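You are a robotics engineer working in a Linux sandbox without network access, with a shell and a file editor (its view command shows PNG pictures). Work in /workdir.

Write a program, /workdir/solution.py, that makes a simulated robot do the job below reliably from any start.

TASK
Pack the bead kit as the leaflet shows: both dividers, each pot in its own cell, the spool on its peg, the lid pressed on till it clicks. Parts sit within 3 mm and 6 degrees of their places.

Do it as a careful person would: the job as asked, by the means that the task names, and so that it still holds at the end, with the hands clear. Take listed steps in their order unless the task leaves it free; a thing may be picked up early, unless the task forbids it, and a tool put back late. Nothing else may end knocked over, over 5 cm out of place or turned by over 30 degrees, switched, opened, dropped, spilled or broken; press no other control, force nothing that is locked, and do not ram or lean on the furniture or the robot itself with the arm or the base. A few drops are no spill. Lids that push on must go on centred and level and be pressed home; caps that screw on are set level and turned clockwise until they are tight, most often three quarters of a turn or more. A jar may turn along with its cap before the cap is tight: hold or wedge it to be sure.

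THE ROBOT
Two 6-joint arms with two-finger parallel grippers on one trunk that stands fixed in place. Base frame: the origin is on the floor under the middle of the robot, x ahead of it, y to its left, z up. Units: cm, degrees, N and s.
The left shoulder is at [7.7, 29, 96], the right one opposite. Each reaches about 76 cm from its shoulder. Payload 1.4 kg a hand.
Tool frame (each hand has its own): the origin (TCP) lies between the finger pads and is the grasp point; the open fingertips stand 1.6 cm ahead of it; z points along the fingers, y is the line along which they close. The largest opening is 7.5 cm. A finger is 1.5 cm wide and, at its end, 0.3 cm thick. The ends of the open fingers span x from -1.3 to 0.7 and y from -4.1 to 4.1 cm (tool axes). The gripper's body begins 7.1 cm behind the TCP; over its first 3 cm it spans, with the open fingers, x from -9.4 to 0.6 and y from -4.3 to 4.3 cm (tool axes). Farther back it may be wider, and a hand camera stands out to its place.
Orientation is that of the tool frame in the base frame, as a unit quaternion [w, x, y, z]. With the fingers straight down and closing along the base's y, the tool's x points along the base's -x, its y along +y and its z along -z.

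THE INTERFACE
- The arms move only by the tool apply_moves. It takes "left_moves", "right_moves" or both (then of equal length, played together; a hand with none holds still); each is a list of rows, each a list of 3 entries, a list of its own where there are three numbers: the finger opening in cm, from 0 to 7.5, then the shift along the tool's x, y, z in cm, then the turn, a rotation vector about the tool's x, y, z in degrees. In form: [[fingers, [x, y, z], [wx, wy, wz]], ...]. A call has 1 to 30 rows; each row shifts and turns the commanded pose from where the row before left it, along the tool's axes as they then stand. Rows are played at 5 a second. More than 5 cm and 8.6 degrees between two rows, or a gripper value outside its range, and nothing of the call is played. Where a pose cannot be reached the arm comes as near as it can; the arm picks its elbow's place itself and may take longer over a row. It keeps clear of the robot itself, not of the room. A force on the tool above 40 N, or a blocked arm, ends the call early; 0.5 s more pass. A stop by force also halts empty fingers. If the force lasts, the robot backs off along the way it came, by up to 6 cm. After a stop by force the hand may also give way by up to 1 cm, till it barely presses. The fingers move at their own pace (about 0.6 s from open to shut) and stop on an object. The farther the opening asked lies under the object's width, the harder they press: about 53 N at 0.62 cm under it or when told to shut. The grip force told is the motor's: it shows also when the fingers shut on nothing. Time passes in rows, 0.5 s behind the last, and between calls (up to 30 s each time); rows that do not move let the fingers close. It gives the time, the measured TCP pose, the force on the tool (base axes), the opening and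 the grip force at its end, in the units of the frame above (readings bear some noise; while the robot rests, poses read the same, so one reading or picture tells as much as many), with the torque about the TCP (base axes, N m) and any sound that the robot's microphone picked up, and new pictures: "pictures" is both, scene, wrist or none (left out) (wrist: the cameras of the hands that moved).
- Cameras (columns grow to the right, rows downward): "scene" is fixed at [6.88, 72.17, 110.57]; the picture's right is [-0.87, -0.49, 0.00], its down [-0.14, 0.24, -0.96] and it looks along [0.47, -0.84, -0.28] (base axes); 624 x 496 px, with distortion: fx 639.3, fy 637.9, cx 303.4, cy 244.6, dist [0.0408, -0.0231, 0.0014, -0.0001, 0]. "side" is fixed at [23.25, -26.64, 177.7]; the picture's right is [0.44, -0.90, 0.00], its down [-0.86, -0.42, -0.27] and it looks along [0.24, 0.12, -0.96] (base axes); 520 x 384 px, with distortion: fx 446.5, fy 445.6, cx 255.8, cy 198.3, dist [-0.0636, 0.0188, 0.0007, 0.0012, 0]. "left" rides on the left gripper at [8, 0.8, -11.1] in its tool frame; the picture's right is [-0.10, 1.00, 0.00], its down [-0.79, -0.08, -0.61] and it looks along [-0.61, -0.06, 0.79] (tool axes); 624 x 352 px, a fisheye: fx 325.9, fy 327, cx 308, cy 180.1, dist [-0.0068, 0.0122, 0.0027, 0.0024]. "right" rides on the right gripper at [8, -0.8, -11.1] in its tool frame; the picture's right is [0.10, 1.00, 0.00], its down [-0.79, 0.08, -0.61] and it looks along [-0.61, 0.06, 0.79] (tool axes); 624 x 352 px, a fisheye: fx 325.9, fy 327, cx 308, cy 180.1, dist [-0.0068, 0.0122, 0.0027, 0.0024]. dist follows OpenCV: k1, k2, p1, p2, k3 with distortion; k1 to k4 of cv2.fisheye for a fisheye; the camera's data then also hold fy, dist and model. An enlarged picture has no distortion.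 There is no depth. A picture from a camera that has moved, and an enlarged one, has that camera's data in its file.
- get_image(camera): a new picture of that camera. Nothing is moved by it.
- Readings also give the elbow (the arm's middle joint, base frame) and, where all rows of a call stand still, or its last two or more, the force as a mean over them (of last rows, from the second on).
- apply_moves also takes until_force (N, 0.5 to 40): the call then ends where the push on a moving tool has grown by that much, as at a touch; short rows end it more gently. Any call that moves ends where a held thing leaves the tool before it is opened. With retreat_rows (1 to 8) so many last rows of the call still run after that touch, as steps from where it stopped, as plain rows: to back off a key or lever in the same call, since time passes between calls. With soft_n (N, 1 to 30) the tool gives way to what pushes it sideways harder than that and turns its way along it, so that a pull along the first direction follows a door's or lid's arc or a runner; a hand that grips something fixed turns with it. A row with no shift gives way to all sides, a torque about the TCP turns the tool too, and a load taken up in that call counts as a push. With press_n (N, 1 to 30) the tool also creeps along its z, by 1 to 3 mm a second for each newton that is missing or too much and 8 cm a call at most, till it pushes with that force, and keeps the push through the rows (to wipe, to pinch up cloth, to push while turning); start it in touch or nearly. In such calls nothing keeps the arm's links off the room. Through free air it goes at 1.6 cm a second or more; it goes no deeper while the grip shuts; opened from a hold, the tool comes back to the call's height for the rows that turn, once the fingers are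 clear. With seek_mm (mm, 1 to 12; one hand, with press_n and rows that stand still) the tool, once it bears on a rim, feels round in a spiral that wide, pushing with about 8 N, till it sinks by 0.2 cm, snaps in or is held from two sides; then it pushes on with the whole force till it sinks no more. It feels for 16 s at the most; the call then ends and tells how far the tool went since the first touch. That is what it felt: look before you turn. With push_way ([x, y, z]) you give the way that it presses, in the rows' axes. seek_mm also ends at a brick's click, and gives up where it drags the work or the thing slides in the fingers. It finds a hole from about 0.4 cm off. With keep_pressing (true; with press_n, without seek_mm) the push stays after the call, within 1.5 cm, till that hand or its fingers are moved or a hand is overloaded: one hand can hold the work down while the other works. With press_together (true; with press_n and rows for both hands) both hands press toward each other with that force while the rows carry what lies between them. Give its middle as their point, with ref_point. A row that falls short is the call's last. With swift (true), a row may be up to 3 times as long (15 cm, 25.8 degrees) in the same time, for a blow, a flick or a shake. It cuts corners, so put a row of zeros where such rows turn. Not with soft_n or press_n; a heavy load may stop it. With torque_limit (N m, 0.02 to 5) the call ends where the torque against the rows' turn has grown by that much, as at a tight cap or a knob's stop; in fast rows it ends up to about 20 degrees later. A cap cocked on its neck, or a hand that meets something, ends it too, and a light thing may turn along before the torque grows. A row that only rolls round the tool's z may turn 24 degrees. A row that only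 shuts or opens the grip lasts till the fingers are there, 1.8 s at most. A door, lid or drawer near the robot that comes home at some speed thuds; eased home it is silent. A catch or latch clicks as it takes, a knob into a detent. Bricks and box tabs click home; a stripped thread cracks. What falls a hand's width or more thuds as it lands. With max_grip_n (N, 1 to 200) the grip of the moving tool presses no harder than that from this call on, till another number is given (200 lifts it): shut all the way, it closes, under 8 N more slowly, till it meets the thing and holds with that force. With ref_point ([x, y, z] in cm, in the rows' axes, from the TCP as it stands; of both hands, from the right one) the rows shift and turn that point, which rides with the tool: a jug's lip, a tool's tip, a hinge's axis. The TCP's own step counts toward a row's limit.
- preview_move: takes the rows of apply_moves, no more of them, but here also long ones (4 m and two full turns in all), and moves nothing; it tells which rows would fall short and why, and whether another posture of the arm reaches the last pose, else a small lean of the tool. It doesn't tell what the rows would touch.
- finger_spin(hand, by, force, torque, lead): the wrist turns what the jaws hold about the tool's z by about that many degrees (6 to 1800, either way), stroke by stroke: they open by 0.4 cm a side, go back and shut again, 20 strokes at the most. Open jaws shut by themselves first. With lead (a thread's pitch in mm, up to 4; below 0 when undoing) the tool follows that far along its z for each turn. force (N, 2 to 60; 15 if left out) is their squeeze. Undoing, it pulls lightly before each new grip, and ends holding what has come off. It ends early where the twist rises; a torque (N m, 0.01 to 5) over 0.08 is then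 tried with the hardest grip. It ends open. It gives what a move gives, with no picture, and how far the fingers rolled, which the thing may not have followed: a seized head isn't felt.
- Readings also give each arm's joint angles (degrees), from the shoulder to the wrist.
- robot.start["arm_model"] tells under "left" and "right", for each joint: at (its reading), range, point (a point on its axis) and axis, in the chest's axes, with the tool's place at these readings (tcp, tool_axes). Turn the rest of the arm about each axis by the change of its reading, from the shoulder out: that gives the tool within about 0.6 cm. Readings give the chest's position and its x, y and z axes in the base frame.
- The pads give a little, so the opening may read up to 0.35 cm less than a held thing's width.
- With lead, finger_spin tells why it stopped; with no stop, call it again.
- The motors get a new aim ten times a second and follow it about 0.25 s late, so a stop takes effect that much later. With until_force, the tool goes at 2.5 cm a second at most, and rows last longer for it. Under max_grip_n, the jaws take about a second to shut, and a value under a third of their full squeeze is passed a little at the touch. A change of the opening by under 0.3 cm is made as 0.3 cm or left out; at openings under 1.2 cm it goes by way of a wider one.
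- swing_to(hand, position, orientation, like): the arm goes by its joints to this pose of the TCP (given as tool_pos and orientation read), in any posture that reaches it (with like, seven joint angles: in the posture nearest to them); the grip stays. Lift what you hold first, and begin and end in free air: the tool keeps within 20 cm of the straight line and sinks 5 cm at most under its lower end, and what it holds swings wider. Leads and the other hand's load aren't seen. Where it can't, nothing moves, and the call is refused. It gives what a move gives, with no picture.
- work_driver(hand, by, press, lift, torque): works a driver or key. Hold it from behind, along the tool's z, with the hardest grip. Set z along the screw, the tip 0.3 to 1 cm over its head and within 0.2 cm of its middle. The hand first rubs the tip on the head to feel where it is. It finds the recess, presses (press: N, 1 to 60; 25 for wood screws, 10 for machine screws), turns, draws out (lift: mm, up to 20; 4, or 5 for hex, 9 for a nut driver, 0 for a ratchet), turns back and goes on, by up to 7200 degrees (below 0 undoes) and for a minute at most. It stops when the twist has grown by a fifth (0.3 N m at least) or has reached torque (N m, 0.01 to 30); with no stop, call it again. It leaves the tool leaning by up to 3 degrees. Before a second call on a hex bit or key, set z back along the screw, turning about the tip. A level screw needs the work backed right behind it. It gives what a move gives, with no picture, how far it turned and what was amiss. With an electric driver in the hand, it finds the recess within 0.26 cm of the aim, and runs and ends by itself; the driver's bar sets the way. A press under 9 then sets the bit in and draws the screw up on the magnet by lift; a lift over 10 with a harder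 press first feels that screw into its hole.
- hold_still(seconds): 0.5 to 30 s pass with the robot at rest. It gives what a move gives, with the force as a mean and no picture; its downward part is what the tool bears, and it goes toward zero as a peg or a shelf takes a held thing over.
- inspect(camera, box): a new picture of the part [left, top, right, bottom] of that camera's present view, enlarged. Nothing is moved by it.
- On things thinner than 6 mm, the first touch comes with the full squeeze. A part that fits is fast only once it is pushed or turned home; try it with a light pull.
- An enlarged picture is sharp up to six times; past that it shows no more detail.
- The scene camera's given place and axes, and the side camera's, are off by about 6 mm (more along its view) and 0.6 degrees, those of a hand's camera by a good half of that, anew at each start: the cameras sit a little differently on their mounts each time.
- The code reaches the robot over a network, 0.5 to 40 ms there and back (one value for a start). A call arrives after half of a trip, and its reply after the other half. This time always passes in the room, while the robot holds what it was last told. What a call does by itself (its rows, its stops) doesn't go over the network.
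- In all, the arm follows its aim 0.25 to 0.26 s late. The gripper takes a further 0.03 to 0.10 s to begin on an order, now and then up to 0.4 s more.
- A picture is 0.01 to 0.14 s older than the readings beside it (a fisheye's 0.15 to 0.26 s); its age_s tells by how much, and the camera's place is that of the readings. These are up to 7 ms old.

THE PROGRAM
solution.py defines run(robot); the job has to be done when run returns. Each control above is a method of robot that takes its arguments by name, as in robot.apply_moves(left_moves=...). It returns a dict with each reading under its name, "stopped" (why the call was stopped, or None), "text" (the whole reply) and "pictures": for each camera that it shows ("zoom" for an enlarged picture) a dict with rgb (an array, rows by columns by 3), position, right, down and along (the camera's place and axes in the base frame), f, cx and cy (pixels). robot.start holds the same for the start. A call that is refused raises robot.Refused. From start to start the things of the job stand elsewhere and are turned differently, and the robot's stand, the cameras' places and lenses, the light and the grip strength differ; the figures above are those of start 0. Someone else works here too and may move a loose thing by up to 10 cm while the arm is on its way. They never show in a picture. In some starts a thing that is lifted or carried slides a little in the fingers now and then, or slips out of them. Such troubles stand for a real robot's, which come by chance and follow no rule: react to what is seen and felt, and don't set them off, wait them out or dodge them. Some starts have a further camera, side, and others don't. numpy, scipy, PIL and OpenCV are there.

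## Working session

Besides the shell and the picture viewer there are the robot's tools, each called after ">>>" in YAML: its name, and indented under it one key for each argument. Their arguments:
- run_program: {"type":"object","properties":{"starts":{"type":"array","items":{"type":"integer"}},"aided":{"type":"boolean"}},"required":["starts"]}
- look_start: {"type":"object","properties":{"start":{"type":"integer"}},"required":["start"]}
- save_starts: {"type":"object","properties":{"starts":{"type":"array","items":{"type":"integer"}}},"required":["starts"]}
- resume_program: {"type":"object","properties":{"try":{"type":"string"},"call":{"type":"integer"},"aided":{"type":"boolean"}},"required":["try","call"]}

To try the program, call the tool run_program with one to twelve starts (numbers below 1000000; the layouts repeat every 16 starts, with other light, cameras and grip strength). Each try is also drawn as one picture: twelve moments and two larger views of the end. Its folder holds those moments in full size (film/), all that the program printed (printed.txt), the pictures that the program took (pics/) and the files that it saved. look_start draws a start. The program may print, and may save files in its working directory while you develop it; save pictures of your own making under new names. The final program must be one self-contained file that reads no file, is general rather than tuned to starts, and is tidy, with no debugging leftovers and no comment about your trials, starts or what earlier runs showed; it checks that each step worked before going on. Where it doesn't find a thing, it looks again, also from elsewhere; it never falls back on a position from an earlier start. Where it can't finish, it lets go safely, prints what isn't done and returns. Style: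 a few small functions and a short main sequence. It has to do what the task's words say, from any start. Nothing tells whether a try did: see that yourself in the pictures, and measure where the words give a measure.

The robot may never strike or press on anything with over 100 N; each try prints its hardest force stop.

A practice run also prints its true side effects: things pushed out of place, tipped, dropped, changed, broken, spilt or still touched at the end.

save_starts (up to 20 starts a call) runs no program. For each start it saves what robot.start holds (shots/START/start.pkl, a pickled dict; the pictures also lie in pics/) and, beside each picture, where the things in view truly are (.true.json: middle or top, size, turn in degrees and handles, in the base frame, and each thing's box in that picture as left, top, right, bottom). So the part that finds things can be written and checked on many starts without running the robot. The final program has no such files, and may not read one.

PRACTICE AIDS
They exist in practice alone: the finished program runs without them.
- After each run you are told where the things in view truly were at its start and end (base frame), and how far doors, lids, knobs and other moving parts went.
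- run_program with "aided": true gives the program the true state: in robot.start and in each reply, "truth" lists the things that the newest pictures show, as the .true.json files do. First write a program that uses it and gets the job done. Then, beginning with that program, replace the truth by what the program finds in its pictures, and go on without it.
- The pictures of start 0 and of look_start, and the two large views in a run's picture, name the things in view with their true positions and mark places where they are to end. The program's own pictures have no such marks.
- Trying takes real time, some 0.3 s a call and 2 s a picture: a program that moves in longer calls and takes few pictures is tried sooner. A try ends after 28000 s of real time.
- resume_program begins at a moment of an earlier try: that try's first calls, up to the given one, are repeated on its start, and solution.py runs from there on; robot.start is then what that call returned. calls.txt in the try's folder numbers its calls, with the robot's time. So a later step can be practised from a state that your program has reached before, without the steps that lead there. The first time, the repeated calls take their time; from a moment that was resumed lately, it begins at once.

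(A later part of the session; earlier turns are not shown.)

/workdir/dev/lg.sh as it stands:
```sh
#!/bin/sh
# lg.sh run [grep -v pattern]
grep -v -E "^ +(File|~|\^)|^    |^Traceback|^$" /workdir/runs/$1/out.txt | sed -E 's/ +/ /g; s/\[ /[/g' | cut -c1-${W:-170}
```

>>> run_program:
  starts: [1008,1010,1011,1012,1013,1015,1016,1017,1019,1020,1021,1023]
  aided: true

```text
start 1008: the program ran to its end; ended at 933 s after 517 calls; force stops 0; side effects: none; picture: runs/029_start1008/film.png
truly, at the start (base frame, cm): purple bead case middle [41.4, -5.7, 75.5], turned -75.0 degrees; long divider middle [41.7, 18.5, 75.8], turned -90.0 degrees; short divider middle [46.7, 18.5, 75.8], turned -90.0 degrees; pink bead pot middle [60.4, -25.6, 76.1], turned -76.0 degrees; yellow bead pot middle [68.0, -34.4, 76.1], turned 159.0 degrees; blue bead pot middle [52.1, -0.5, 76.1], turned 0.0 degrees; orange bead pot middle [47.6, -31.4, 76.1], turned -56.0 degrees; elastic cord spool middle [52.2, -20.7, 76.0], turned -84.0 degrees; clear case lid middle [61.3, 28.1, 76.7], turned 179.0 degrees; gift box middle [45.2, 50.5, 76.0], turned -90.0 degrees
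truly, at the end (base frame, cm): purple bead case middle [39.7, -2.9, 75.5], turned 52.0 degrees; long divider middle [41.6, -0.6, 75.6], turned -128.0 degrees; short divider middle [41.5, -0.6, 75.6], turned -38.0 degrees; pink bead pot middle [38.3, -1.2, 76.5], turned -26.0 degrees; yellow bead pot middle [41.4, 2.7, 76.5], turned 167.0 degrees; blue bead pot middle [41.7, -3.9, 76.5], turned 5.0 degrees; orange bead pot middle [45.0, 0.0, 76.5], turned -50.0 degrees; elastic cord spool middle [36.5, -7.0, 76.4], turned -124.0 degrees; clear case lid middle [39.7, -2.9, 79.0], turned -128.0 degrees; gift box middle [45.2, 50.5, 76.0], turned -90.0 degrees
g: the left arm fell short
The kit is packed and closed.

start 1010: the program ran to its end; ended at 1008 s after 606 calls; force stops 0; side effects: none; picture: runs/029_start1010/film.png
truly, at the start (base frame, cm): purple bead case middle [56.8, -10.8, 75.5], turned -26.0 degrees; long divider middle [41.7, 23.5, 75.8], turned -90.0 degrees; short divider middle [46.7, 23.5, 75.8], turned -90.0 degrees; pink bead pot middle [36.6, 8.0, 76.1], turned 14.0 degrees; yellow bead pot middle [39.4, -7.8, 76.1], turned -10.0 degrees; blue bead pot middle [41.5, -31.4, 76.1], turned 163.0 degrees; orange bead pot middle [39.1, -16.8, 76.1], turned -151.0 degrees; elastic cord spool middle [44.8, 2.3, 76.0], turned 24.0 degrees; clear case lid middle [61.4, 11.7, 76.7], turned 172.0 degrees
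truly, at the end (base frame, cm): purple bead case middle [40.7, 2.2, 75.5], turned 52.0 degrees; long divider middle [42.6, 4.5, 75.6], turned -128.0 degrees; short divider middle [42.6, 4.5, 75.6], turned -38.0 degrees; pink bead pot middle [39.3, 3.8, 76.5], turned -54.0 degrees; yellow bead pot middle [42.3, 7.8, 76.5], turned 59.0 degrees; blue bead pot middle [42.6, 1.0, 76.5], turned -70.0 degrees; orange bead pot middle [46.0, 5.1, 76.5], turned -173.0 degrees; elastic cord spool middle [37.5, -1.9, 76.4], turned 17.0 degrees; clear case lid middle [40.7, 2.2, 79.0], turned -128.0 degrees; gift box middle [45.2, 55.5, 76.0], turned -90.0 degrees
The kit is packed and closed.

start 1011: the program ran to its end; ended at 921 s after 572 calls; force stops 0; side effects: none; picture: runs/029_start1011/film.png
truly, at the start (base frame, cm): purple bead case middle [47.2, 1.9, 75.5], turned -122.0 degrees; long divider middle [41.7, 23.5, 75.8], turned -90.0 degrees; short divider middle [46.7, 23.5, 75.8], turned -90.0 degrees; pink bead pot middle [45.1, -18.5, 76.1], turned 68.0 degrees; yellow bead pot middle [42.0, -25.3, 76.1], turned 5.0 degrees; blue bead pot middle [53.7, -23.6, 76.1], turned 95.0 degrees; orange bead pot middle [44.3, -39.0, 76.1], turned -68.0 degrees; elastic cord spool middle [35.7, -34.4, 76.0], turned -3.0 degrees; clear case lid middle [63.0, 11.2, 76.7], turned 96.0 degrees
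truly, at the end (base frame, cm): purple bead case middle [40.3, 2.6, 75.5], turned 57.0 degrees; long divider middle [42.0, 5.2, 75.6], turned -123.0 degrees; short divider middle [41.9, 5.2, 75.6], turned -33.0 degrees; pink bead pot middle [38.6, 4.3, 76.5], turned 36.0 degrees; yellow bead pot middle [41.3, 8.6, 76.5], turned 2.0 degrees; blue bead pot middle [42.4, 1.7, 76.5], turned 76.0 degrees; orange bead pot middle [45.1, 6.1, 76.5], turned -43.0 degrees; elastic cord spool middle [37.5, -1.7, 76.4], turned 55.0 degrees; clear case lid middle [40.3, 2.6, 79.0], turned 57.0 degrees; gift box middle [45.2, 55.5, 76.0], turned -90.0 degrees
The kit is packed and closed.

start 1012: the program ran to its end; ended at 1040 s after 559 calls; force stops 0; side effects: none; picture: runs/029_start1012/film.png
truly, at the start (base frame, cm): purple bead case middle [37.9, 5.5, 75.5], turned 140.0 degrees; long divider middle [36.7, 33.5, 75.8], turned -90.0 degrees; short divider middle [41.7, 33.5, 75.8], turned -90.0 degrees; pink bead pot middle [49.0, -24.4, 76.1], turned 25.0 degrees; yellow bead pot middle [56.0, 14.3, 76.1], turned -85.0 degrees; blue bead pot middle [52.1, 6.8, 76.1], turned -29.0 degrees; orange bead pot middle [56.8, -12.6, 76.1], turned 47.0 degrees; elastic cord spool middle [53.4, -4.7, 76.0], turned 8.0 degrees; clear case lid middle [52.2, 32.5, 76.7], turned 91.0 degrees
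truly, at the end (base frame, cm): purple bead case middle [37.0, 0.7, 75.5], turned -137.0 degrees; long divider middle [34.8, -1.4, 75.6], turned -137.0 degrees; short divider middle [37.9, 19.8, 74.1], turned -160.0 degrees; pink bead pot middle [49.0, -24.4, 76.1], turned 25.0 degrees; yellow bead pot middle [56.0, 14.3, 76.1], turned -85.0 degrees; blue bead pot middle [52.1, 6.8, 76.1], turned -29.0 degrees; orange bead pot middle [56.8, -12.6, 76.1], turned 47.0 degrees; elastic cord spool middle [53.4, -4.7, 76.0], turned 8.0 degrees; clear case lid middle [52.2, 32.5, 76.7], turned 91.0 degrees
g: stopped in row 11 (left hand): the held thing left the tool; the commanded pose is now the measured one
g: the short divider could not be picked up
g: the short divider could not be picked up
g: the short divider could not be picked up
g: the short divider could not be picked up
g: the short divider could not be picked up
g: the short divider could not be picked up
Not packed: short divider, pink pot, yellow pot, blue pot, orange pot, spool, lid.

start 1013: the program ran to its end; ended at 892 s after 526 calls; force stops 0; side effects: none; picture: runs/029_start1013/film.png
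truly, at the start (base frame, cm): purple bead case middle [49.6, 4.3, 75.5], turned -15.0 degrees; long divider middle [46.7, 33.5, 75.8], turned -90.0 degrees; short divider middle [51.7, 33.5, 75.8], turned -90.0 degrees; pink bead pot middle [50.6, -19.9, 76.1], turned 101.0 degrees; yellow bead pot middle [56.0, -29.3, 76.1], turned 41.0 degrees; blue bead pot middle [48.9, -10.3, 76.1], turned -66.0 degrees; orange bead pot middle [70.3, 13.7, 76.1], turned 39.0 degrees; elastic cord spool middle [61.8, -10.4, 76.0], turned -160.0 degrees; clear case lid middle [69.8, 40.5, 76.7], turned 73.0 degrees; gift box middle [50.2, 65.5, 76.0], turned -90.0 degrees
truly, at the end (base frame, cm): purple bead case middle [44.3, 3.2, 75.5], turned 59.0 degrees; long divider middle [45.9, 5.8, 75.6], turned 59.0 degrees; short divider middle [45.9, 5.8, 75.6], turned 149.0 degrees; pink bead pot middle [42.7, 4.6, 76.5], turned 132.0 degrees; yellow bead pot middle [45.2, 9.0, 76.5], turned 85.0 degrees; blue bead pot middle [46.4, 2.3, 76.5], turned -82.0 degrees; orange bead pot middle [49.0, 6.7, 76.5], turned 8.0 degrees; elastic cord spool middle [41.6, -1.3, 76.4], turned -81.0 degrees; clear case lid middle [44.3, 3.2, 79.0], turned 59.0 degrees
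The kit is packed and closed.

start 1015: the program ran to its end; ended at 836 s after 469 calls; force stops 0; side effects: none; picture: runs/029_start1015/film.png
truly, at the start (base frame, cm): purple bead case middle [56.8, 2.7, 75.5], turned -110.0 degrees; long divider middle [36.7, 23.5, 75.8], turned -90.0 degrees; short divider middle [41.7, 23.5, 75.8], turned -90.0 degrees; pink bead pot middle [32.7, 12.6, 76.1], turned 117.0 degrees; yellow bead pot middle [35.3, -10.3, 76.1], turned 58.0 degrees; blue bead pot middle [41.4, -29.2, 76.1], turned 112.0 degrees; orange bead pot middle [44.9, -14.1, 76.1], turned -65.0 degrees; elastic cord spool middle [40.6, -39.9, 76.0], turned 59.0 degrees; clear case lid middle [59.4, 23.4, 76.7], turned 84.0 degrees
truly, at the end (base frame, cm): purple bead case middle [36.1, 3.8, 75.5], turned -136.0 degrees; long divider middle [33.9, 1.7, 75.6], turned 44.0 degrees; short divider middle [33.9, 1.7, 75.6], turned -46.0 degrees; pink bead pot middle [37.2, 2.0, 76.5], turned 100.0 degrees; yellow bead pot middle [33.7, -1.6, 76.5], turned 42.0 degrees; blue bead pot middle [34.2, 5.2, 76.5], turned -128.0 degrees; orange bead pot middle [30.5, 1.6, 76.5], turned -6.0 degrees; elastic cord spool middle [39.7, 7.4, 76.4], turned 118.0 degrees; clear case lid middle [36.1, 3.8, 79.0], turned 44.0 degrees; gift box middle [40.2, 55.5, 76.0], turned -90.0 degrees
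The kit is packed and closed.

start 1016: the program ran to its end; ended at 903 s after 527 calls; force stops 0; side effects: none; picture: runs/029_start1016/film.png
truly, at the start (base frame, cm): purple bead case middle [40.8, 17.5, 75.5], turned 123.0 degrees; long divider middle [41.7, 33.5, 75.8], turned -90.0 degrees; short divider middle [46.7, 33.5, 75.8], turned -90.0 degrees; pink bead pot middle [39.3, -24.3, 76.1], turned 101.0 degrees; yellow bead pot middle [40.5, -14.7, 76.1], turned -149.0 degrees; blue bead pot middle [55.9, -2.8, 76.1], turned 134.0 degrees; orange bead pot middle [46.7, 2.5, 76.1], turned 36.0 degrees; elastic cord spool middle [59.7, -16.7, 76.0], turned -50.0 degrees; clear case lid middle [61.3, 13.5, 76.7], turned -111.0 degrees; gift box middle [45.2, 65.5, 76.0], turned -90.0 degrees
truly, at the end (base frame, cm): purple bead case middle [40.5, 1.9, 75.5], turned 56.0 degrees; long divider middle [42.1, 4.4, 75.6], turned 56.0 degrees; short divider middle [42.1, 4.4, 75.6], turned 147.0 degrees; pink bead pot middle [38.9, 3.5, 76.5], turned 97.0 degrees; yellow bead pot middle [41.9, 7.8, 76.5], turned -137.0 degrees; blue bead pot middle [42.6, 0.9, 76.5], turned 160.0 degrees; orange bead pot middle [45.4, 5.3, 76.5], turned 3.0 degrees; elastic cord spool middle [37.7, -2.4, 76.4], turned -24.0 degrees; clear case lid middle [40.5, 1.9, 79.0], turned -124.0 degrees
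The kit is packed and closed.

start 1017: the program ran to its end; ended at 1026 s after 596 calls; force stops 0; side effects: none; picture: runs/029_start1017/film.png
truly, at the start (base frame, cm): purple bead case middle [45.4, 15.3, 75.5], turned -168.0 degrees; long divider middle [41.7, 33.5, 75.8], turned -90.0 degrees; short divider middle [46.7, 33.5, 75.8], turned -90.0 degrees; pink bead pot middle [56.8, -1.7, 76.1], turned -72.0 degrees; yellow bead pot middle [47.2, 4.0, 76.1], turned -64.0 degrees; blue bead pot middle [65.2, -8.7, 76.1], turned -141.0 degrees; orange bead pot middle [42.4, -4.6, 76.1], turned -83.0 degrees; elastic cord spool middle [60.3, 11.9, 76.0], turned 174.0 degrees; clear case lid middle [62.2, 28.6, 76.7], turned 93.0 degrees
truly, at the end (base frame, cm): purple bead case middle [40.0, 1.9, 75.5], turned 56.0 degrees; long divider middle [41.7, 4.4, 75.6], turned 56.0 degrees; short divider middle [41.7, 4.4, 75.6], turned 147.0 degrees; pink bead pot middle [38.3, 3.5, 76.5], turned -44.0 degrees; yellow bead pot middle [41.3, 7.8, 76.5], turned -68.0 degrees; blue bead pot middle [42.2, 1.0, 76.5], turned -96.0 degrees; orange bead pot middle [44.9, 5.3, 76.5], turned -89.0 degrees; elastic cord spool middle [37.1, -2.4, 76.4], turned 142.0 degrees; clear case lid middle [40.0, 1.9, 79.0], turned 56.0 degrees
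The kit is packed and closed.

start 1019: the program ran to its end; ended at 2601 s after 1230 calls; force stops 0; side effects: none; picture: runs/029_start1019/film.png
truly, at the start (base frame, cm): purple bead case middle [38.9, -3.5, 75.5], turned -172.0 degrees; long divider middle [36.7, 28.5, 75.8], turned -90.0 degrees; short divider middle [41.7, 28.5, 75.8], turned -90.0 degrees; pink bead pot middle [35.7, 9.2, 76.1], turned -143.0 degrees; yellow bead pot middle [46.8, -18.9, 76.1], turned 164.0 degrees; blue bead pot middle [60.3, -6.0, 76.1], turned -97.0 degrees; orange bead pot middle [30.3, -28.2, 76.1], turned 92.0 degrees; elastic cord spool middle [59.2, -24.2, 76.0], turned 113.0 degrees; clear case lid middle [55.4, 18.7, 76.7], turned 68.0 degrees
truly, at the end (base frame, cm): purple bead case middle [36.8, -2.3, 75.5], turned -141.0 degrees; long divider middle [34.4, -4.1, 75.6], turned 39.0 degrees; short divider middle [34.4, -4.1, 75.6], turned -51.0 degrees; pink bead pot middle [49.5, 29.5, 76.1], turned -112.0 degrees; yellow bead pot middle [46.8, -18.9, 76.1], turned 164.0 degrees; blue bead pot middle [60.3, -6.0, 76.1], turned -97.0 degrees; orange bead pot middle [30.3, -28.2, 76.1], turned 92.0 degrees; elastic cord spool middle [59.2, -24.2, 76.0], turned 113.0 degrees; clear case lid middle [50.6, 13.0, 76.7], turned 69.0 degrees; gift box middle [40.2, 60.5, 76.0], turned -90.0 degrees
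take_stock: the views of the case disagree
g: the case is not where it was
g: the pink pot could not be picked up
g: the pink pot could not be picked up
g: the pink pot could not be picked up
g: the pink pot could not be picked up
g: the pink pot could not be picked up
g: the pink pot could not be picked up
Not packed: pink pot, yellow pot, blue pot, orange pot, spool, lid.

start 1020: the program ran to its end; ended at 843 s after 481 calls; force stops 0; side effects: none; picture: runs/029_start1020/film.png
truly, at the start (base frame, cm): purple bead case middle [52.4, -3.2, 75.5], turned -23.0 degrees; long divider middle [41.7, 28.5, 75.8], turned -90.0 degrees; short divider middle [46.7, 28.5, 75.8], turned -90.0 degrees; pink bead pot middle [36.2, 3.3, 76.1], turned -41.0 degrees; yellow bead pot middle [55.7, -27.2, 76.1], turned 116.0 degrees; blue bead pot middle [38.1, -20.7, 76.1], turned 137.0 degrees; orange bead pot middle [47.4, -18.9, 76.1], turned -47.0 degrees; elastic cord spool middle [45.4, 10.4, 76.0], turned -39.0 degrees; clear case lid middle [62.7, 35.3, 76.7], turned 90.0 degrees; gift box middle [45.2, 60.5, 76.0], turned -90.0 degrees
truly, at the end (base frame, cm): purple bead case middle [40.1, -2.7, 75.5], turned 49.0 degrees; long divider middle [42.1, -0.4, 75.6], turned -131.0 degrees; short divider middle [42.1, -0.4, 75.6], turned -41.0 degrees; pink bead pot middle [38.6, -0.9, 76.5], turned -97.0 degrees; yellow bead pot middle [42.1, 2.9, 76.5], turned 149.0 degrees; blue bead pot middle [41.9, -3.9, 76.5], turned 96.0 degrees; orange bead pot middle [45.4, 0.0, 76.5], turned -72.0 degrees; elastic cord spool middle [36.7, -6.5, 76.4], turned -107.0 degrees; clear case lid middle [40.1, -2.7, 79.0], turned 48.0 degrees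; gift box middle [45.2, 60.5, 76.0], turned -90.0 degrees
The kit is packed and closed.

start 1021: the program ran to its end; ended at 847 s after 497 calls; force stops 0; side effects: none; picture: runs/029_start1021/film.png
truly, at the start (base frame, cm): purple bead case middle [35.4, -2.7, 75.5], turned -179.0 degrees; long divider middle [36.7, 28.5, 75.8], turned -90.0 degrees; short divider middle [41.7, 28.5, 75.8], turned -90.0 degrees; pink bead pot middle [31.8, -25.4, 76.1], turned -16.0 degrees; yellow bead pot middle [41.8, -15.0, 76.1], turned 137.0 degrees; blue bead pot middle [61.0, 12.2, 76.1], turned 130.0 degrees; orange bead pot middle [34.2, -14.4, 76.1], turned -57.0 degrees; elastic cord spool middle [57.3, -20.6, 76.0], turned -174.0 degrees; clear case lid middle [54.0, 30.0, 76.7], turned 119.0 degrees; gift box middle [40.2, 60.5, 76.0], turned -90.0 degrees
truly, at the end (base frame, cm): purple bead case middle [36.8, -1.2, 75.5], turned -140.0 degrees; long divider middle [34.5, -3.1, 75.6], turned 40.0 degrees; short divider middle [34.5, -3.1, 75.6], turned -50.0 degrees; pink bead pot middle [37.8, -3.1, 76.5], turned 10.0 degrees; yellow bead pot middle [34.0, -6.5, 76.5], turned 147.0 degrees; blue bead pot middle [35.0, 0.3, 76.5], turned 50.0 degrees; orange bead pot middle [31.3, -3.0, 76.5], turned -31.0 degrees; elastic cord spool middle [40.8, 2.2, 76.4], turned -150.0 degrees; clear case lid middle [36.8, -1.2, 79.0], turned -139.0 degrees; gift box middle [40.2, 60.5, 76.0], turned -90.0 degrees
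The kit is packed and closed.

start 1023: the program ran to its end; ended at 972 s after 546 calls; force stops 0; side effects: none; picture: runs/029_start1023/film.png
truly, at the start (base frame, cm): purple bead case middle [47.5, 4.5, 75.5], turned 130.0 degrees; long divider middle [46.7, 28.5, 75.8], turned -90.0 degrees; short divider middle [51.7, 28.5, 75.8], turned -90.0 degrees; pink bead pot middle [64.3, 7.4, 76.1], turned 131.0 degrees; yellow bead pot middle [47.0, -32.2, 76.1], turned 101.0 degrees; blue bead pot middle [41.5, -25.8, 76.1], turned 101.0 degrees; orange bead pot middle [70.8, -4.5, 76.1], turned 35.0 degrees; elastic cord spool middle [53.9, -20.1, 76.0], turned -30.0 degrees; clear case lid middle [63.3, 37.6, 76.7], turned 102.0 degrees
truly, at the end (base frame, cm): purple bead case middle [44.3, 1.4, 75.5], turned 58.0 degrees; long divider middle [45.9, 4.0, 75.6], turned 58.0 degrees; short divider middle [45.9, 4.0, 75.6], turned 148.0 degrees; pink bead pot middle [42.6, 2.9, 76.5], turned 114.0 degrees; yellow bead pot middle [45.3, 7.3, 76.5], turned 145.0 degrees; blue bead pot middle [46.5, 0.6, 76.5], turned 114.0 degrees; orange bead pot middle [49.1, 4.9, 76.5], turned 67.0 degrees; elastic cord spool middle [41.5, -2.9, 76.4], turned -2.0 degrees; clear case lid middle [44.3, 1.4, 79.0], turned 58.0 degrees
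The kit is packed and closed.
```

```bash
cd /workdir; W=200 dev/lg.sh 029_start1019 | grep -v offsets | head -70; W=200 dev/lg.sh 029_start1019 | grep -n -E "TROUBLE|SNAP pack" | head -20
```

```text
 44 c18 v5 case [38.90 -1.10 74.00 0.00 0.00 12.00]
 59 c24 v7 tips 20 [8.29 0.69 -10.34 -28.28 -31.45 91.79]
 75 c31 v9 tips 20 [7.71 -0.68 -10.84 -30.40 -27.73 81.14]
 90 c37 v11 calibrate left [43.20 -5.19 73.77 -5.50 11.96 2.76] 0.33
 95 c41 v13 calibrate left [42.65 -4.15 73.73 0.77 -2.96 -170.57] 0.14
 103 c45 v15 calibrate left [39.46 -4.55 74.51 3.85 -3.32 -171.21] 0.85
 108 c48 v17 calibrate left [38.99 -6.89 73.82 0.00 0.00 -170.73] 0.00
 116 c52 v19 calibrate right [38.85 -1.28 74.48 2.00 4.65 -170.78] 0.95
 121 c56 v21 calibrate right [39.10 -3.07 73.98 1.33 -1.02 -171.47] 0.95
 130 c60 v23 calibrate right [38.89 -3.00 74.01 -0.64 1.10 -171.70] 0.88
 139 c64 v25 calibrate right [39.46 -3.53 73.60 0.96 -0.59 -171.33] 0.97
 139 c64 v25 TROUBLE the views of the case disagree
 173 c82 v31 case [38.50 -3.70 74.00 0.00 0.00 6.00]
 188 c88 v33 tips 20 [8.30 0.68 -10.31 -28.28 -31.45 91.79]
 204 c95 v35 tips 20 [7.71 -0.68 -10.83 -30.40 -27.73 81.14]
 219 c101 v37 calibrate left [39.06 -3.66 73.68 -1.80 -5.16 -172.22] 0.67
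 225 c105 v39 calibrate left [39.22 -3.52 73.88 -0.08 0.16 -171.65] 0.79
 233 c109 v41 calibrate left [39.07 -3.48 73.67 -0.51 1.19 -171.46] 0.80
 238 c112 v43 calibrate left [38.28 -3.61 73.29 -0.53 0.06 -172.63] 0.53
 246 c116 v45 calibrate right [38.87 -1.29 74.52 2.20 4.75 -170.74] 0.95
 251 c120 v47 calibrate right [39.18 -3.32 74.03 1.19 -1.20 -172.63] 0.94
 260 c124 v49 calibrate right [39.12 -3.39 73.99 -0.73 1.27 -172.86] 0.89
 269 c128 v51 calibrate right [39.60 -3.60 73.50 0.00 -0.37 -172.41] 0.98
 301 c144 v57 bounds 26.00 -41.00 51.00
 301 c144 v57 find case [38.65 -3.75 73.84 0.00 0.00 -175.32] 0.40
 301 c144 v57 find lid [55.80 17.60 73.84 0.00 0.00 66.00] 0.44
 301 c144 v57 find spool [58.70 -24.70 73.84 0.00 0.00 0.00] 0.46
 301 c144 v57 find orange pot [30.10 -28.10 73.84 0.00 0.00 0.00] 0.35
 301 c144 v57 find blue pot [60.50 -6.70 73.84 0.00 0.00 0.00] 0.36
 301 c144 v57 find yellow pot [46.70 -19.10 73.84 0.00 0.00 0.00] 0.35
 301 c144 v57 find pink pot [36.30 9.10 73.84 0.00 0.00 0.00] 0.39
 301 c144 v57 find short divider [42.45 28.05 74.44 0.00 0.00 90.00] 0.44
 301 c144 v57 find long divider [35.90 28.40 74.44 0.00 0.00 90.00] 0.44
 301 c144 v57 SNAP pack long divider
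 301 c144 v57 case to [35.85 -6.36 73.84 0.00 0.00 128.17] cost 0.00 []
 301 c144 v57 plan case 0.45 ('right', array([35.85, -6.36, 128.17]), 'pitch', 0)
 312 c147 v58 sight case [39.48 -3.35 73.99 0.19 -0.16 -172.26] moved [0.83 0.40 0.15] score 0.64 support 0.80
 319 c150 v58 gripped 0.22 [0.06 0.16 -0.02 -0.07 0.06 0.17] q [45.61 54.70 72.43 49.11 88.77 -53.57]
 334 c159 v58 set down [-0.20 -0.19 -0.05 -0.42 0.24 -0.18]
 354 c169 v60 calibrate left [35.76 -6.30 73.80 0.31 0.03 128.13] 0.80
 360 c173 v62 calibrate left [38.53 -9.60 73.99 2.11 0.53 -51.28] 0.51
 368 c177 v64 calibrate left [35.75 -6.30 73.78 0.95 0.45 128.27] 0.83
 374 c180 v66 calibrate left [37.33 -11.12 71.88 4.59 9.76 -60.81] 0.17
 382 c184 v68 calibrate right [35.82 -6.14 73.78 0.54 0.49 128.18] 0.84
 387 c188 v70 calibrate right [35.90 -6.14 73.90 0.40 -0.60 128.26] 0.86
 395 c192 v72 calibrate right [35.87 -6.15 73.86 0.57 -0.58 128.01] 0.98
 405 c196 v74 calibrate right [36.01 -6.20 73.54 -0.04 0.16 128.11] 0.97
 405 c196 v74 plan long divider 1.06 ('left', array([34.04, -3.83, -51.89]), 'pitch', 0)
 413 c200 v75 sight long divider [36.72 28.68 74.43 0.00 0.00 -91.22] moved [0.82 0.28 -0.02] score 0.67 support 0.96
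 419 c203 v75 gripped 0.22 [0.08 -0.12 -0.16 0.49 0.14 0.01] q [10.96 24.25 127.26 24.69 89.72 -79.23]
 422 c205 v75 SNAP slot_in 
 435 c210 v76 case left [0.06 -0.20 0.26 0.11 0.03 -0.05] support 0.72
 435 c211 v77 case right [-0.11 0.25 -0.61 -0.18 0.19 -0.10] support 0.95
 435 c211 v77 SEEN long divider [0.04 0.04 3.85 -0.03 -1.60 0.47] change [0.20 -0.02 0.06 -0.01 0.72 0.36] support 0.73
 438 c212 v77 AIM [-1.01 0.47 -0.04] away [0.13 0.10 -1.09 0.04 -0.03 -0.02] q [52.46 49.18 72.19 52.20 89.80 1.19]
 443 c217 v78 case left [0.08 0.02 0.02 0.17 0.18 0.10] support 0.85
 443 c218 v79 case right [-0.23 0.24 -0.64 -0.31 0.05 -0.17] support 0.94
 443 c218 v79 SEEN long divider [0.76 -0.06 4.11 0.44 -3.77 0.02] change [0.03 0.01 0.07 -0.01 0.18 0.08] support 0.73
 443 c218 v79 AIM [0.08 0.17 -0.02] away [-0.31 0.49 -1.08 0.73 1.14 -0.02] q [52.45 49.18 71.94 51.27 90.27 1.18]
 444 c220 v80 case left [0.00 0.02 -0.00 0.08 -0.02 0.04] support 0.88
 444 c221 v81 case right [-0.23 0.23 -0.64 -0.37 0.07 -0.19] support 0.94
 444 c221 v81 SEEN long divider [0.77 0.00 4.11 0.60 -3.72 -0.01] change [0.01 -0.00 0.00 -0.01 0.09 0.01] support 0.75
 444 c221 v81 AIM [0.10 -0.01 0.01] away [-0.37 0.46 -1.08 0.59 1.23 0.00] q [52.46 49.19 71.93 51.28 90.50 1.18]
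 446 c223 v82 case left [-0.14 0.09 -0.07 -0.29 -0.24 -0.08] support 0.79
 446 c224 v83 case right [-0.15 0.21 -0.58 -0.10 0.30 -0.12] support 0.96
 446 c224 v83 SEEN long divider [-0.08 0.04 1.78 0.58 -1.00 0.04] change [-0.04 -0.00 -0.09 -0.00 -0.53 -0.00] support 0.67
 446 c224 v83 ENDS [-0.08 0.04 1.69 -0.08 0.04 1.87]
 446 c224 v83 ENDS [-0.08 0.04 1.69 -0.08 0.04 1.87]
 446 c224 v83 ENDS [-0.08 0.04 1.69 -0.08 0.04 1.87]
 448 c226 v84 case left [-0.02 -0.06 -0.01 -0.21 -0.07 0.14] support 0.41
17: 139 c64 v25 TROUBLE the views of the case disagree
46: 301 c144 v57 SNAP pack long divider
100: 465 c239 v89 SNAP pack short divider
143: 564 c303 v107 SNAP pack pink pot
181: 703 c378 v131 TROUBLE the case is not where it was
193: 768 c410 v139 SNAP pack pink pot
254:1026 c529 v187 TROUBLE the pink pot could not be picked up
265:1075 c550 v195 SNAP pack pink pot
326:1336 c669 v243 TROUBLE the pink pot could not be picked up
337:1385 c689 v251 SNAP pack pink pot
398:1648 c808 v299 TROUBLE the pink pot could not be picked up
409:1697 c829 v307 SNAP pack pink pot
470:1960 c948 v355 TROUBLE the pink pot could not be picked up
481:2011 c969 v363 SNAP pack pink pot
542:2274 c1088 v411 TROUBLE the pink pot could not be picked up
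553:2326 c1108 v419 SNAP pack pink pot
614:2589 c1227 v467 TROUBLE the pink pot could not be picked up
```

```bash
cd /workdir; W=200 dev/lg.sh 029_start1012 | grep -v offsets | grep -A28 "SNAP pack short" | head -50; W=200 dev/lg.sh 029_start1008 | grep -B6 -A12 "TROUBLE"
```

```text
 286 c145 v60 SNAP pack short divider
 286 c145 v60 case to [37.18 0.56 73.98 0.00 0.00 -136.70] cost 0.00 []
 286 c145 v60 plan case 1.15 ('left', array([37.18, 0.56, -136.70]), 'pitch', 0)
 295 c149 v61 sight case [38.04 5.52 74.06 0.02 -0.08 139.97] moved [0.03 -0.04 -0.03] score 0.65 support 0.94
 302 c152 v61 gripped 0.22 [0.06 -0.00 0.02 -0.04 0.10 0.04] q [32.13 52.05 77.61 51.40 90.53 -7.53]
 319 c161 v61 set down [0.09 -0.10 -0.03 0.08 -0.19 -0.04]
 323 c164 v61 plan short divider 1.58 ('left', array([34.91, -1.41, -46.66]), 'pitch', 10)
 329 c168 v62 sight short divider [41.41 33.74 74.58 0.00 -0.00 90.35] moved [-0.44 0.89 0.01] score 0.65 support 0.77
 336 c171 v62 gripped 0.19 [0.04 -0.06 -0.15 0.00 -0.03 0.01] q [-10.76 34.66 108.62 35.87 100.30 79.75]
 338 c173 v62 SNAP slot_in 
 343 c175 v62 !! stopped in row 11 (left hand): the held thing left the tool; the commanded pose is now the measured one ['stopped in row 11 (left hand): the held thing left the tool; the commanded po
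 343 c175 v62 TROUBLE stopped in row 11 (left hand): the held thing left the tool; the commanded pose is now the measured one
 380 c192 v68 find case [37.19 0.55 73.98 0.00 0.00 -136.66] 0.54
 380 c192 v68 find lid [52.00 32.40 73.98 0.00 0.00 93.00] 0.48
 380 c192 v68 find spool [53.50 -4.30 73.98 0.00 0.00 0.00] 0.41
 380 c192 v68 find orange pot [57.10 -12.50 73.98 0.00 0.00 0.00] 0.46
 380 c192 v68 find blue pot [52.30 7.10 73.98 0.00 0.00 0.00] 0.56
 380 c192 v68 find yellow pot [56.10 14.50 73.98 0.00 0.00 0.00] 0.50
 380 c192 v68 find pink pot [49.30 -24.10 73.98 0.00 0.00 0.00] 0.66
 380 c192 v68 find short divider [37.05 20.65 74.58 0.00 0.00 21.00] 0.29
 391 c194 v69 case left [0.06 0.21 -0.33 0.07 0.04 0.06] support 0.96
 391 c195 v70 case right [-0.00 0.38 -0.24 0.06 0.59 -0.02] support 0.95
 391 c195 v70 CHECK long divider [-0.02 0.00 -0.00 -0.00 -0.06 -0.05] 0.67
 391 c195 v70 SNAP pack short divider
 391 c195 v70 plan short divider 0.71 ('left', array([35.01, -1.51, -46.66]), 'pitch', 10)
 399 c198 v71 sight short divider [36.09 18.64 74.58 0.00 0.00 19.84] moved [-0.96 -2.01 -0.00] score 0.48 support 0.67
 399 c198 v71 plan short divider 0.75 ('left', array([35.01, -1.51, -46.66]), 'pitch', 10)
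 400 c200 v72 sight short divider [37.26 18.77 74.58 -0.00 0.00 19.80] moved [1.17 0.13 0.00] score 0.53 support 0.56
 407 c203 v72 gripped 0.00 [-0.23 -0.05 -0.17 0.18 -0.05 -0.06] q [16.88 32.56 112.75 27.81 96.47 36.53]
 409 c205 v72 plan short divider 0.74 ('left', array([35.01, -1.51, -46.66]), 'pitch', 10)
 410 c207 v73 sight short divider [37.02 18.69 74.58 0.00 0.00 19.80] moved [-0.24 -0.07 -0.00] score 0.53 support 0.53
 417 c210 v73 gripped 0.00 [-0.07 0.04 -0.19 -0.06 -0.03 0.02] q [16.97 32.39 113.03 27.56 96.30 36.70]
 420 c212 v73 plan short divider 0.74 ('left', array([35.01, -1.51, -46.66]), 'pitch', 10)
 421 c214 v74 sight short divider [37.29 18.77 74.58 -0.00 0.00 19.76] moved [0.27 0.08 0.00] score 0.52 support 0.55
 427 c217 v74 gripped 0.00 [0.05 -0.03 -0.12 0.04 -0.04 0.16] q [16.57 32.77 112.11 28.13 96.31 36.40]
 430 c219 v74 plan short divider 0.74 ('left', array([35.01, -1.51, -46.66]), 'pitch', 10)
 431 c221 v75 sight short divider [37.05 18.68 74.58 0.00 0.00 19.82] moved [-0.23 -0.10 -0.00] score 0.52 support 0.54
 438 c224 v75 gripped 0.00 [-0.04 0.05 -0.12 -0.02 0.08 0.08] q [17.01 32.33 112.89 27.69 96.41 36.82]
 440 c226 v75 plan short divider 0.74 ('left', array([35.01, -1.51, -46.66]), 'pitch', 10)
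 441 c228 v76 sight short divider [37.34 18.75 74.58 -0.00 -0.00 19.79] moved [0.29 0.07 -0.00] score 0.52 support 0.55
 448 c231 v76 gripped 0.00 [-0.05 0.01 -0.19 -0.00 -0.06 0.15] q [16.68 32.90 112.11 27.99 96.28 36.53]
 451 c233 v76 TROUBLE the short divider could not be picked up
 492 c253 v82 find case [37.09 0.85 73.98 0.00 0.00 -136.66] 0.57
 492 c253 v82 find lid [51.60 31.20 73.98 0.00 0.00 87.00] 0.43
 492 c253 v82 find spool [53.50 -4.50 73.98 0.00 0.00 0.00] 0.49
 492 c253 v82 find orange pot [56.90 -12.30 73.98 0.00 0.00 0.00] 0.47
 492 c253 v82 find blue pot [52.30 7.10 73.98 0.00 0.00 0.00] 0.62
 492 c253 v82 find yellow pot [56.10 14.30 73.98 0.00 0.00 0.00] 0.54
 492 c253 v82 find pink pot [49.50 -23.90 73.98 0.00 0.00 0.00] 0.55
 492 c253 v82 find short divider [36.65 16.65 74.58 0.00 0.00 18.00] 0.26
 783 c447 v146 SNAP pack lid
 783 c447 v146 plan lid 10 None
 783 c447 v146 plan lid 20.40 ('left', array([40.00, -20.50, 0.00]), 'pitch', 60)
 791 c450 v147 sight lid [61.07 28.28 73.63 0.24 0.32 -2.07] moved [-0.13 0.68 -0.21] score 0.73 support 0.58
 801 c453 v147 gripped 1.33 [0.25 0.04 -0.15 -0.04 0.20 0.06] q [1.97 47.13 106.90 -32.28 89.73 1.57]
 813 c458 v147 !! None ['left hand out of reach, approached as far as the arm can: row 4 (row 4: the arm would meet the other arm; short by 0.4 cm and 0.0 degrees)']
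 813 c458 v147 TROUBLE the left arm fell short
 824 c464 v147 set down [-0.26 0.76 -0.68 0.77 1.07 -0.45]
 869 c484 v153 find case [39.75 -3.09 73.87 0.00 0.00 50.87] 0.52
 869 c484 v153 find lid [39.00 -31.80 73.87 0.00 0.00 117.00] 0.60
 878 c486 v154 case left [-0.03 0.22 -0.04 0.06 0.01 0.12] support 0.74
 878 c487 v155 case right [0.17 0.21 -0.19 -0.05 0.29 -0.13] support 0.70
 878 c487 v155 CHECK pink pot [0.11 -0.07 0.04 0.02 -0.00 0.00] 0.91
 878 c487 v155 CHECK yellow pot [-0.06 -0.11 0.03 0.01 -0.02 0.00] 0.75
 878 c487 v155 CHECK blue pot [0.07 0.01 0.01 0.02 0.00 0.00] 0.83
 878 c487 v155 CHECK orange pot [0.06 -0.13 0.02 0.02 -0.01 -0.00] 0.88
 878 c487 v155 CHECK spool [0.08 -0.03 -0.00 -0.02 -0.04 -0.00] 0.84
 878 c487 v155 SNAP pack lid
 878 c487 v155 plan lid 0.64 ('right', array([39.75, -3.09, 50.87]), 'pitch', 0)
```

```bash
cd /workdir; W=200 dev/lg.sh 029_start1019 | sed -n '143,215p' | grep -v offsets; cd dev; cat sv.py; python3 sv.py 029_start1019 10-17 w470
```

```text
 564 c303 v107 SNAP pack pink pot
 564 c303 v107 plan pink pot 2.21 ('left', array([38.30, -4.06, -111.07]), 'pitch', 0)
 572 c306 v108 sight pink pot [34.50 10.30 73.81 0.00 0.00 -30.00] moved [-1.80 1.20 -0.04] score 0.07 support 0.00
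 572 c307 v109 sight pink pot [39.60 -2.20 73.81 0.00 0.00 -30.00] moved [3.30 -11.30 -0.04] score 0.13 support 0.00
 598 c321 v115 find case [36.74 -2.36 73.81 0.00 0.00 -141.07] 0.50
 598 c321 v115 find lid [51.40 12.60 73.81 0.00 0.00 66.00] 0.48
 598 c321 v115 find spool [58.90 -24.70 73.81 0.00 0.00 0.00] 0.51
 598 c321 v115 find orange pot [30.30 -25.70 73.81 0.00 0.00 0.00] 0.29
 598 c321 v115 find blue pot [60.70 -6.90 73.81 0.00 0.00 0.00] 0.44
 598 c321 v115 find yellow pot [30.10 -27.70 73.81 0.00 0.00 0.00] 0.57
 598 c321 v115 find pink pot [36.50 9.10 73.81 0.00 0.00 0.00] 0.30
 598 c321 v115 plan pink pot 2.14 ('left', array([37.80, -4.35, -111.07]), 'pitch', 0)
 616 c325 v116 sight pink pot [36.11 9.34 73.78 -0.01 -0.00 -31.01] moved [-0.39 0.24 -0.03] score 0.05 support 0.21
 616 c326 v117 sight pink pot [39.80 -2.20 73.81 0.00 0.00 -30.00] moved [3.30 -11.30 0.00] score 0.13 support 0.00
 643 c341 v123 find case [37.04 -2.26 73.81 0.00 0.00 -141.07] 0.49
 643 c341 v123 find lid [51.20 12.20 73.81 0.00 0.00 66.00] 0.48
 643 c341 v123 find spool [58.90 -24.50 73.81 0.00 0.00 0.00] 0.42
 643 c341 v123 find orange pot [30.10 -28.10 73.81 0.00 0.00 0.00] 0.45
 643 c341 v123 find blue pot [60.50 -6.90 73.81 0.00 0.00 0.00] 0.36
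 643 c341 v123 find yellow pot [46.90 -19.10 73.81 0.00 0.00 0.00] 0.38
 643 c341 v123 find pink pot [36.50 9.10 73.81 0.00 0.00 0.00] 0.46
 643 c341 v123 plan pink pot 2.19 ('left', array([38.10, -4.25, -111.07]), 'pitch', 0)
 660 c345 v124 sight pink pot [36.10 9.33 73.80 -0.00 -0.03 -30.46] moved [-0.40 0.23 -0.01] score 0.26 support 0.83
 666 c348 v124 gripped 3.60 [0.09 0.06 -0.01 -0.07 0.07 -0.02] q [35.40 38.70 97.90 40.00 89.73 5.94]
 669 c350 v124 SNAP set_in 
 678 c354 v125 case left [0.30 0.35 0.39 0.14 -0.03 0.16] support 0.79
 678 c355 v126 case right [-0.07 0.06 -0.66 -0.35 0.27 -0.12] support 0.82
 678 c355 v126 SEEN pink pot [0.39 -0.17 4.61 -0.40 0.26 29.83] change [-0.16 -0.02 0.19 -0.01 0.41 -0.00] support 0.69
 682 c356 v126 AIM [-2.06 -0.13 -0.01] away [0.03 -0.12 -2.36 -0.12 -0.03 -0.01] q [52.71 52.28 60.01 64.41 89.61 -57.18]
 690 c364 v127 case left [0.03 -0.04 0.01 0.03 0.05 -0.07] support 0.95
 690 c365 v128 case right [-0.09 0.11 -0.69 -0.41 0.21 -0.04] support 0.79
 690 c365 v128 SEEN pink pot [-0.03 0.43 3.57 1.04 -0.11 30.12] change [-0.03 0.01 0.02 0.01 0.11 -0.00] support 0.70
 690 c365 v128 AIM [-0.01 -0.11 -0.11] away [-0.29 0.32 -1.07 0.70 0.77 -0.11] q [52.76 53.03 61.53 61.00 89.62 -57.10]
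 692 c367 v129 case left [0.00 -0.01 -0.05 -0.06 -0.05 -0.02] support 0.95
 692 c368 v130 case right [-0.09 0.12 -0.65 -0.29 0.23 -0.07] support 0.75
 692 c368 v130 SEEN pink pot [-0.05 -0.22 1.68 -1.26 0.72 30.13] change [-0.01 0.00 -0.01 0.11 0.14 -0.00] support 0.69
 692 c368 v130 AIM [-1.83 -0.14 -0.14] away [0.10 -0.20 -1.61 -1.31 -0.59 -0.13] q [52.76 55.82 61.03 61.07 89.60 -57.11]
 703 c378 v131 case left [0.04 -0.86 -0.38 0.05 0.16 -0.82] support 0.30
 703 c378 v131 TROUBLE the case is not where it was
 717 c386 v131 set down [-0.46 0.16 -0.33 0.06 0.56 -0.02]
 760 c407 v137 find case [37.27 -2.65 73.81 0.00 0.00 -141.01] 0.47
 760 c407 v137 find lid [51.40 12.40 73.81 0.00 0.00 66.00] 0.46
 760 c407 v137 find spool [58.70 -24.70 73.81 0.00 0.00 0.00] 0.43
 760 c407 v137 find orange pot [30.10 -28.10 73.81 0.00 0.00 0.00] 0.32
 760 c407 v137 find blue pot [60.50 -6.90 73.81 0.00 0.00 0.00] 0.35
 760 c407 v137 find yellow pot [46.70 -19.10 73.81 0.00 0.00 0.00] 0.35
 760 c407 v137 find pink pot [50.50 28.70 73.81 0.00 0.00 0.00] 0.35
 768 c409 v138 case left [-0.90 0.29 -0.80 -0.05 -0.08 -0.09] support 0.73
 768 c410 v139 case right [0.22 0.46 -0.29 -0.12 0.30 -0.79] support 0.92
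 768 c410 v139 CHECK short divider [-0.01 -0.00 0.01 -0.00 0.04 0.12] 0.70
 768 c410 v139 SNAP pack pink pot
 768 c410 v139 plan pink pot 2.31 ('left', array([38.33, -4.65, -51.01]), 'pitch', 10)
 776 c413 v140 sight pink pot [47.90 28.70 73.81 0.00 0.00 0.00] moved [-2.60 0.00 0.00] score 0.06 support 0.00
 776 c414 v141 sight pink pot [61.80 36.60 73.81 0.00 0.00 0.00] moved [11.30 7.90 0.00] score 0.12 support 0.00
 804 c429 v147 find case [36.77 -2.95 73.81 0.00 0.00 -141.01] 0.50
 804 c429 v147 find lid [51.40 12.60 73.81 0.00 0.00 66.00] 0.47
 804 c429 v147 find spool [58.90 -24.70 73.81 0.00 0.00 0.00] 0.52
 804 c429 v147 find orange pot [29.90 -25.90 73.81 0.00 0.00 0.00] 0.30
 804 c429 v147 find blue pot [60.70 -6.90 73.81 0.00 0.00 0.00] 0.44
 804 c429 v147 find yellow pot [29.70 -27.70 73.81 0.00 0.00 0.00] 0.61
 804 c429 v147 find pink pot [50.30 28.70 73.81 0.00 0.00 0.00] 0.27
 804 c429 v147 plan pink pot 2.31 ('left', array([37.83, -4.95, -51.01]), 'pitch', 10)
 820 c433 v148 sight pink pot [48.10 29.30 73.81 0.00 0.00 0.00] moved [-2.20 0.60 0.00] score 0.11 support 0.00
 820 c434 v149 sight pink pot [61.40 36.40 73.81 0.00 0.00 0.00] moved [11.10 7.70 0.00] score 0.12 support 0.00
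 849 c449 v155 find case [37.27 -2.65 73.81 0.00 0.00 -141.01] 0.49
 849 c449 v155 find lid [51.20 12.40 73.81 0.00 0.00 66.00] 0.49
 849 c449 v155 find spool [58.90 -24.50 73.81 0.00 0.00 0.00] 0.43
 849 c449 v155 find orange pot [29.90 -28.10 73.81 0.00 0.00 0.00] 0.44
 849 c449 v155 find blue pot [60.50 -6.70 73.81 0.00 0.00 0.00] 0.36
 849 c449 v155 find yellow pot [46.70 -19.10 73.81 0.00 0.00 0.00] 0.38
 849 c449 v155 find pink pot [50.30 28.70 73.81 0.00 0.00 0.00] 0.52
 849 c449 v155 plan pink pot 2.31 ('left', array([38.33, -4.65, -51.01]), 'pitch', 10)
 865 c453 v156 sight pink pot [47.70 29.10 73.81 0.00 0.00 0.00] moved [-2.60 0.40 0.00] score 0.09 support 0.00
# sv.py run views... [c] [wN] : montage of views with fits
from lib import *
a=sys.argv[1:];cls='c' in a;w=[int(x[1:]) for x in a if x[0]=='w'] or [400];ims=[]
for x in a:
    if 'start' in x: D=load(x)
    elif x[0].isdigit():
        r=[int(k) for k in x.split('-')]
        for i in range(r[0],min(r[-1]+1,len(D['views']))):
            ims.append(show(D,i))
            if cls: ims.append(show(D,i,True))
H=max(i.shape[0] for i in ims);ims=[cv2.copyMakeBorder(i,0,H-i.shape[0],0,0,0) for i in ims]
mont('/workdir/dev/a.png',ims,min(len(ims),max(1,1900//w[0])),w[0])
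```

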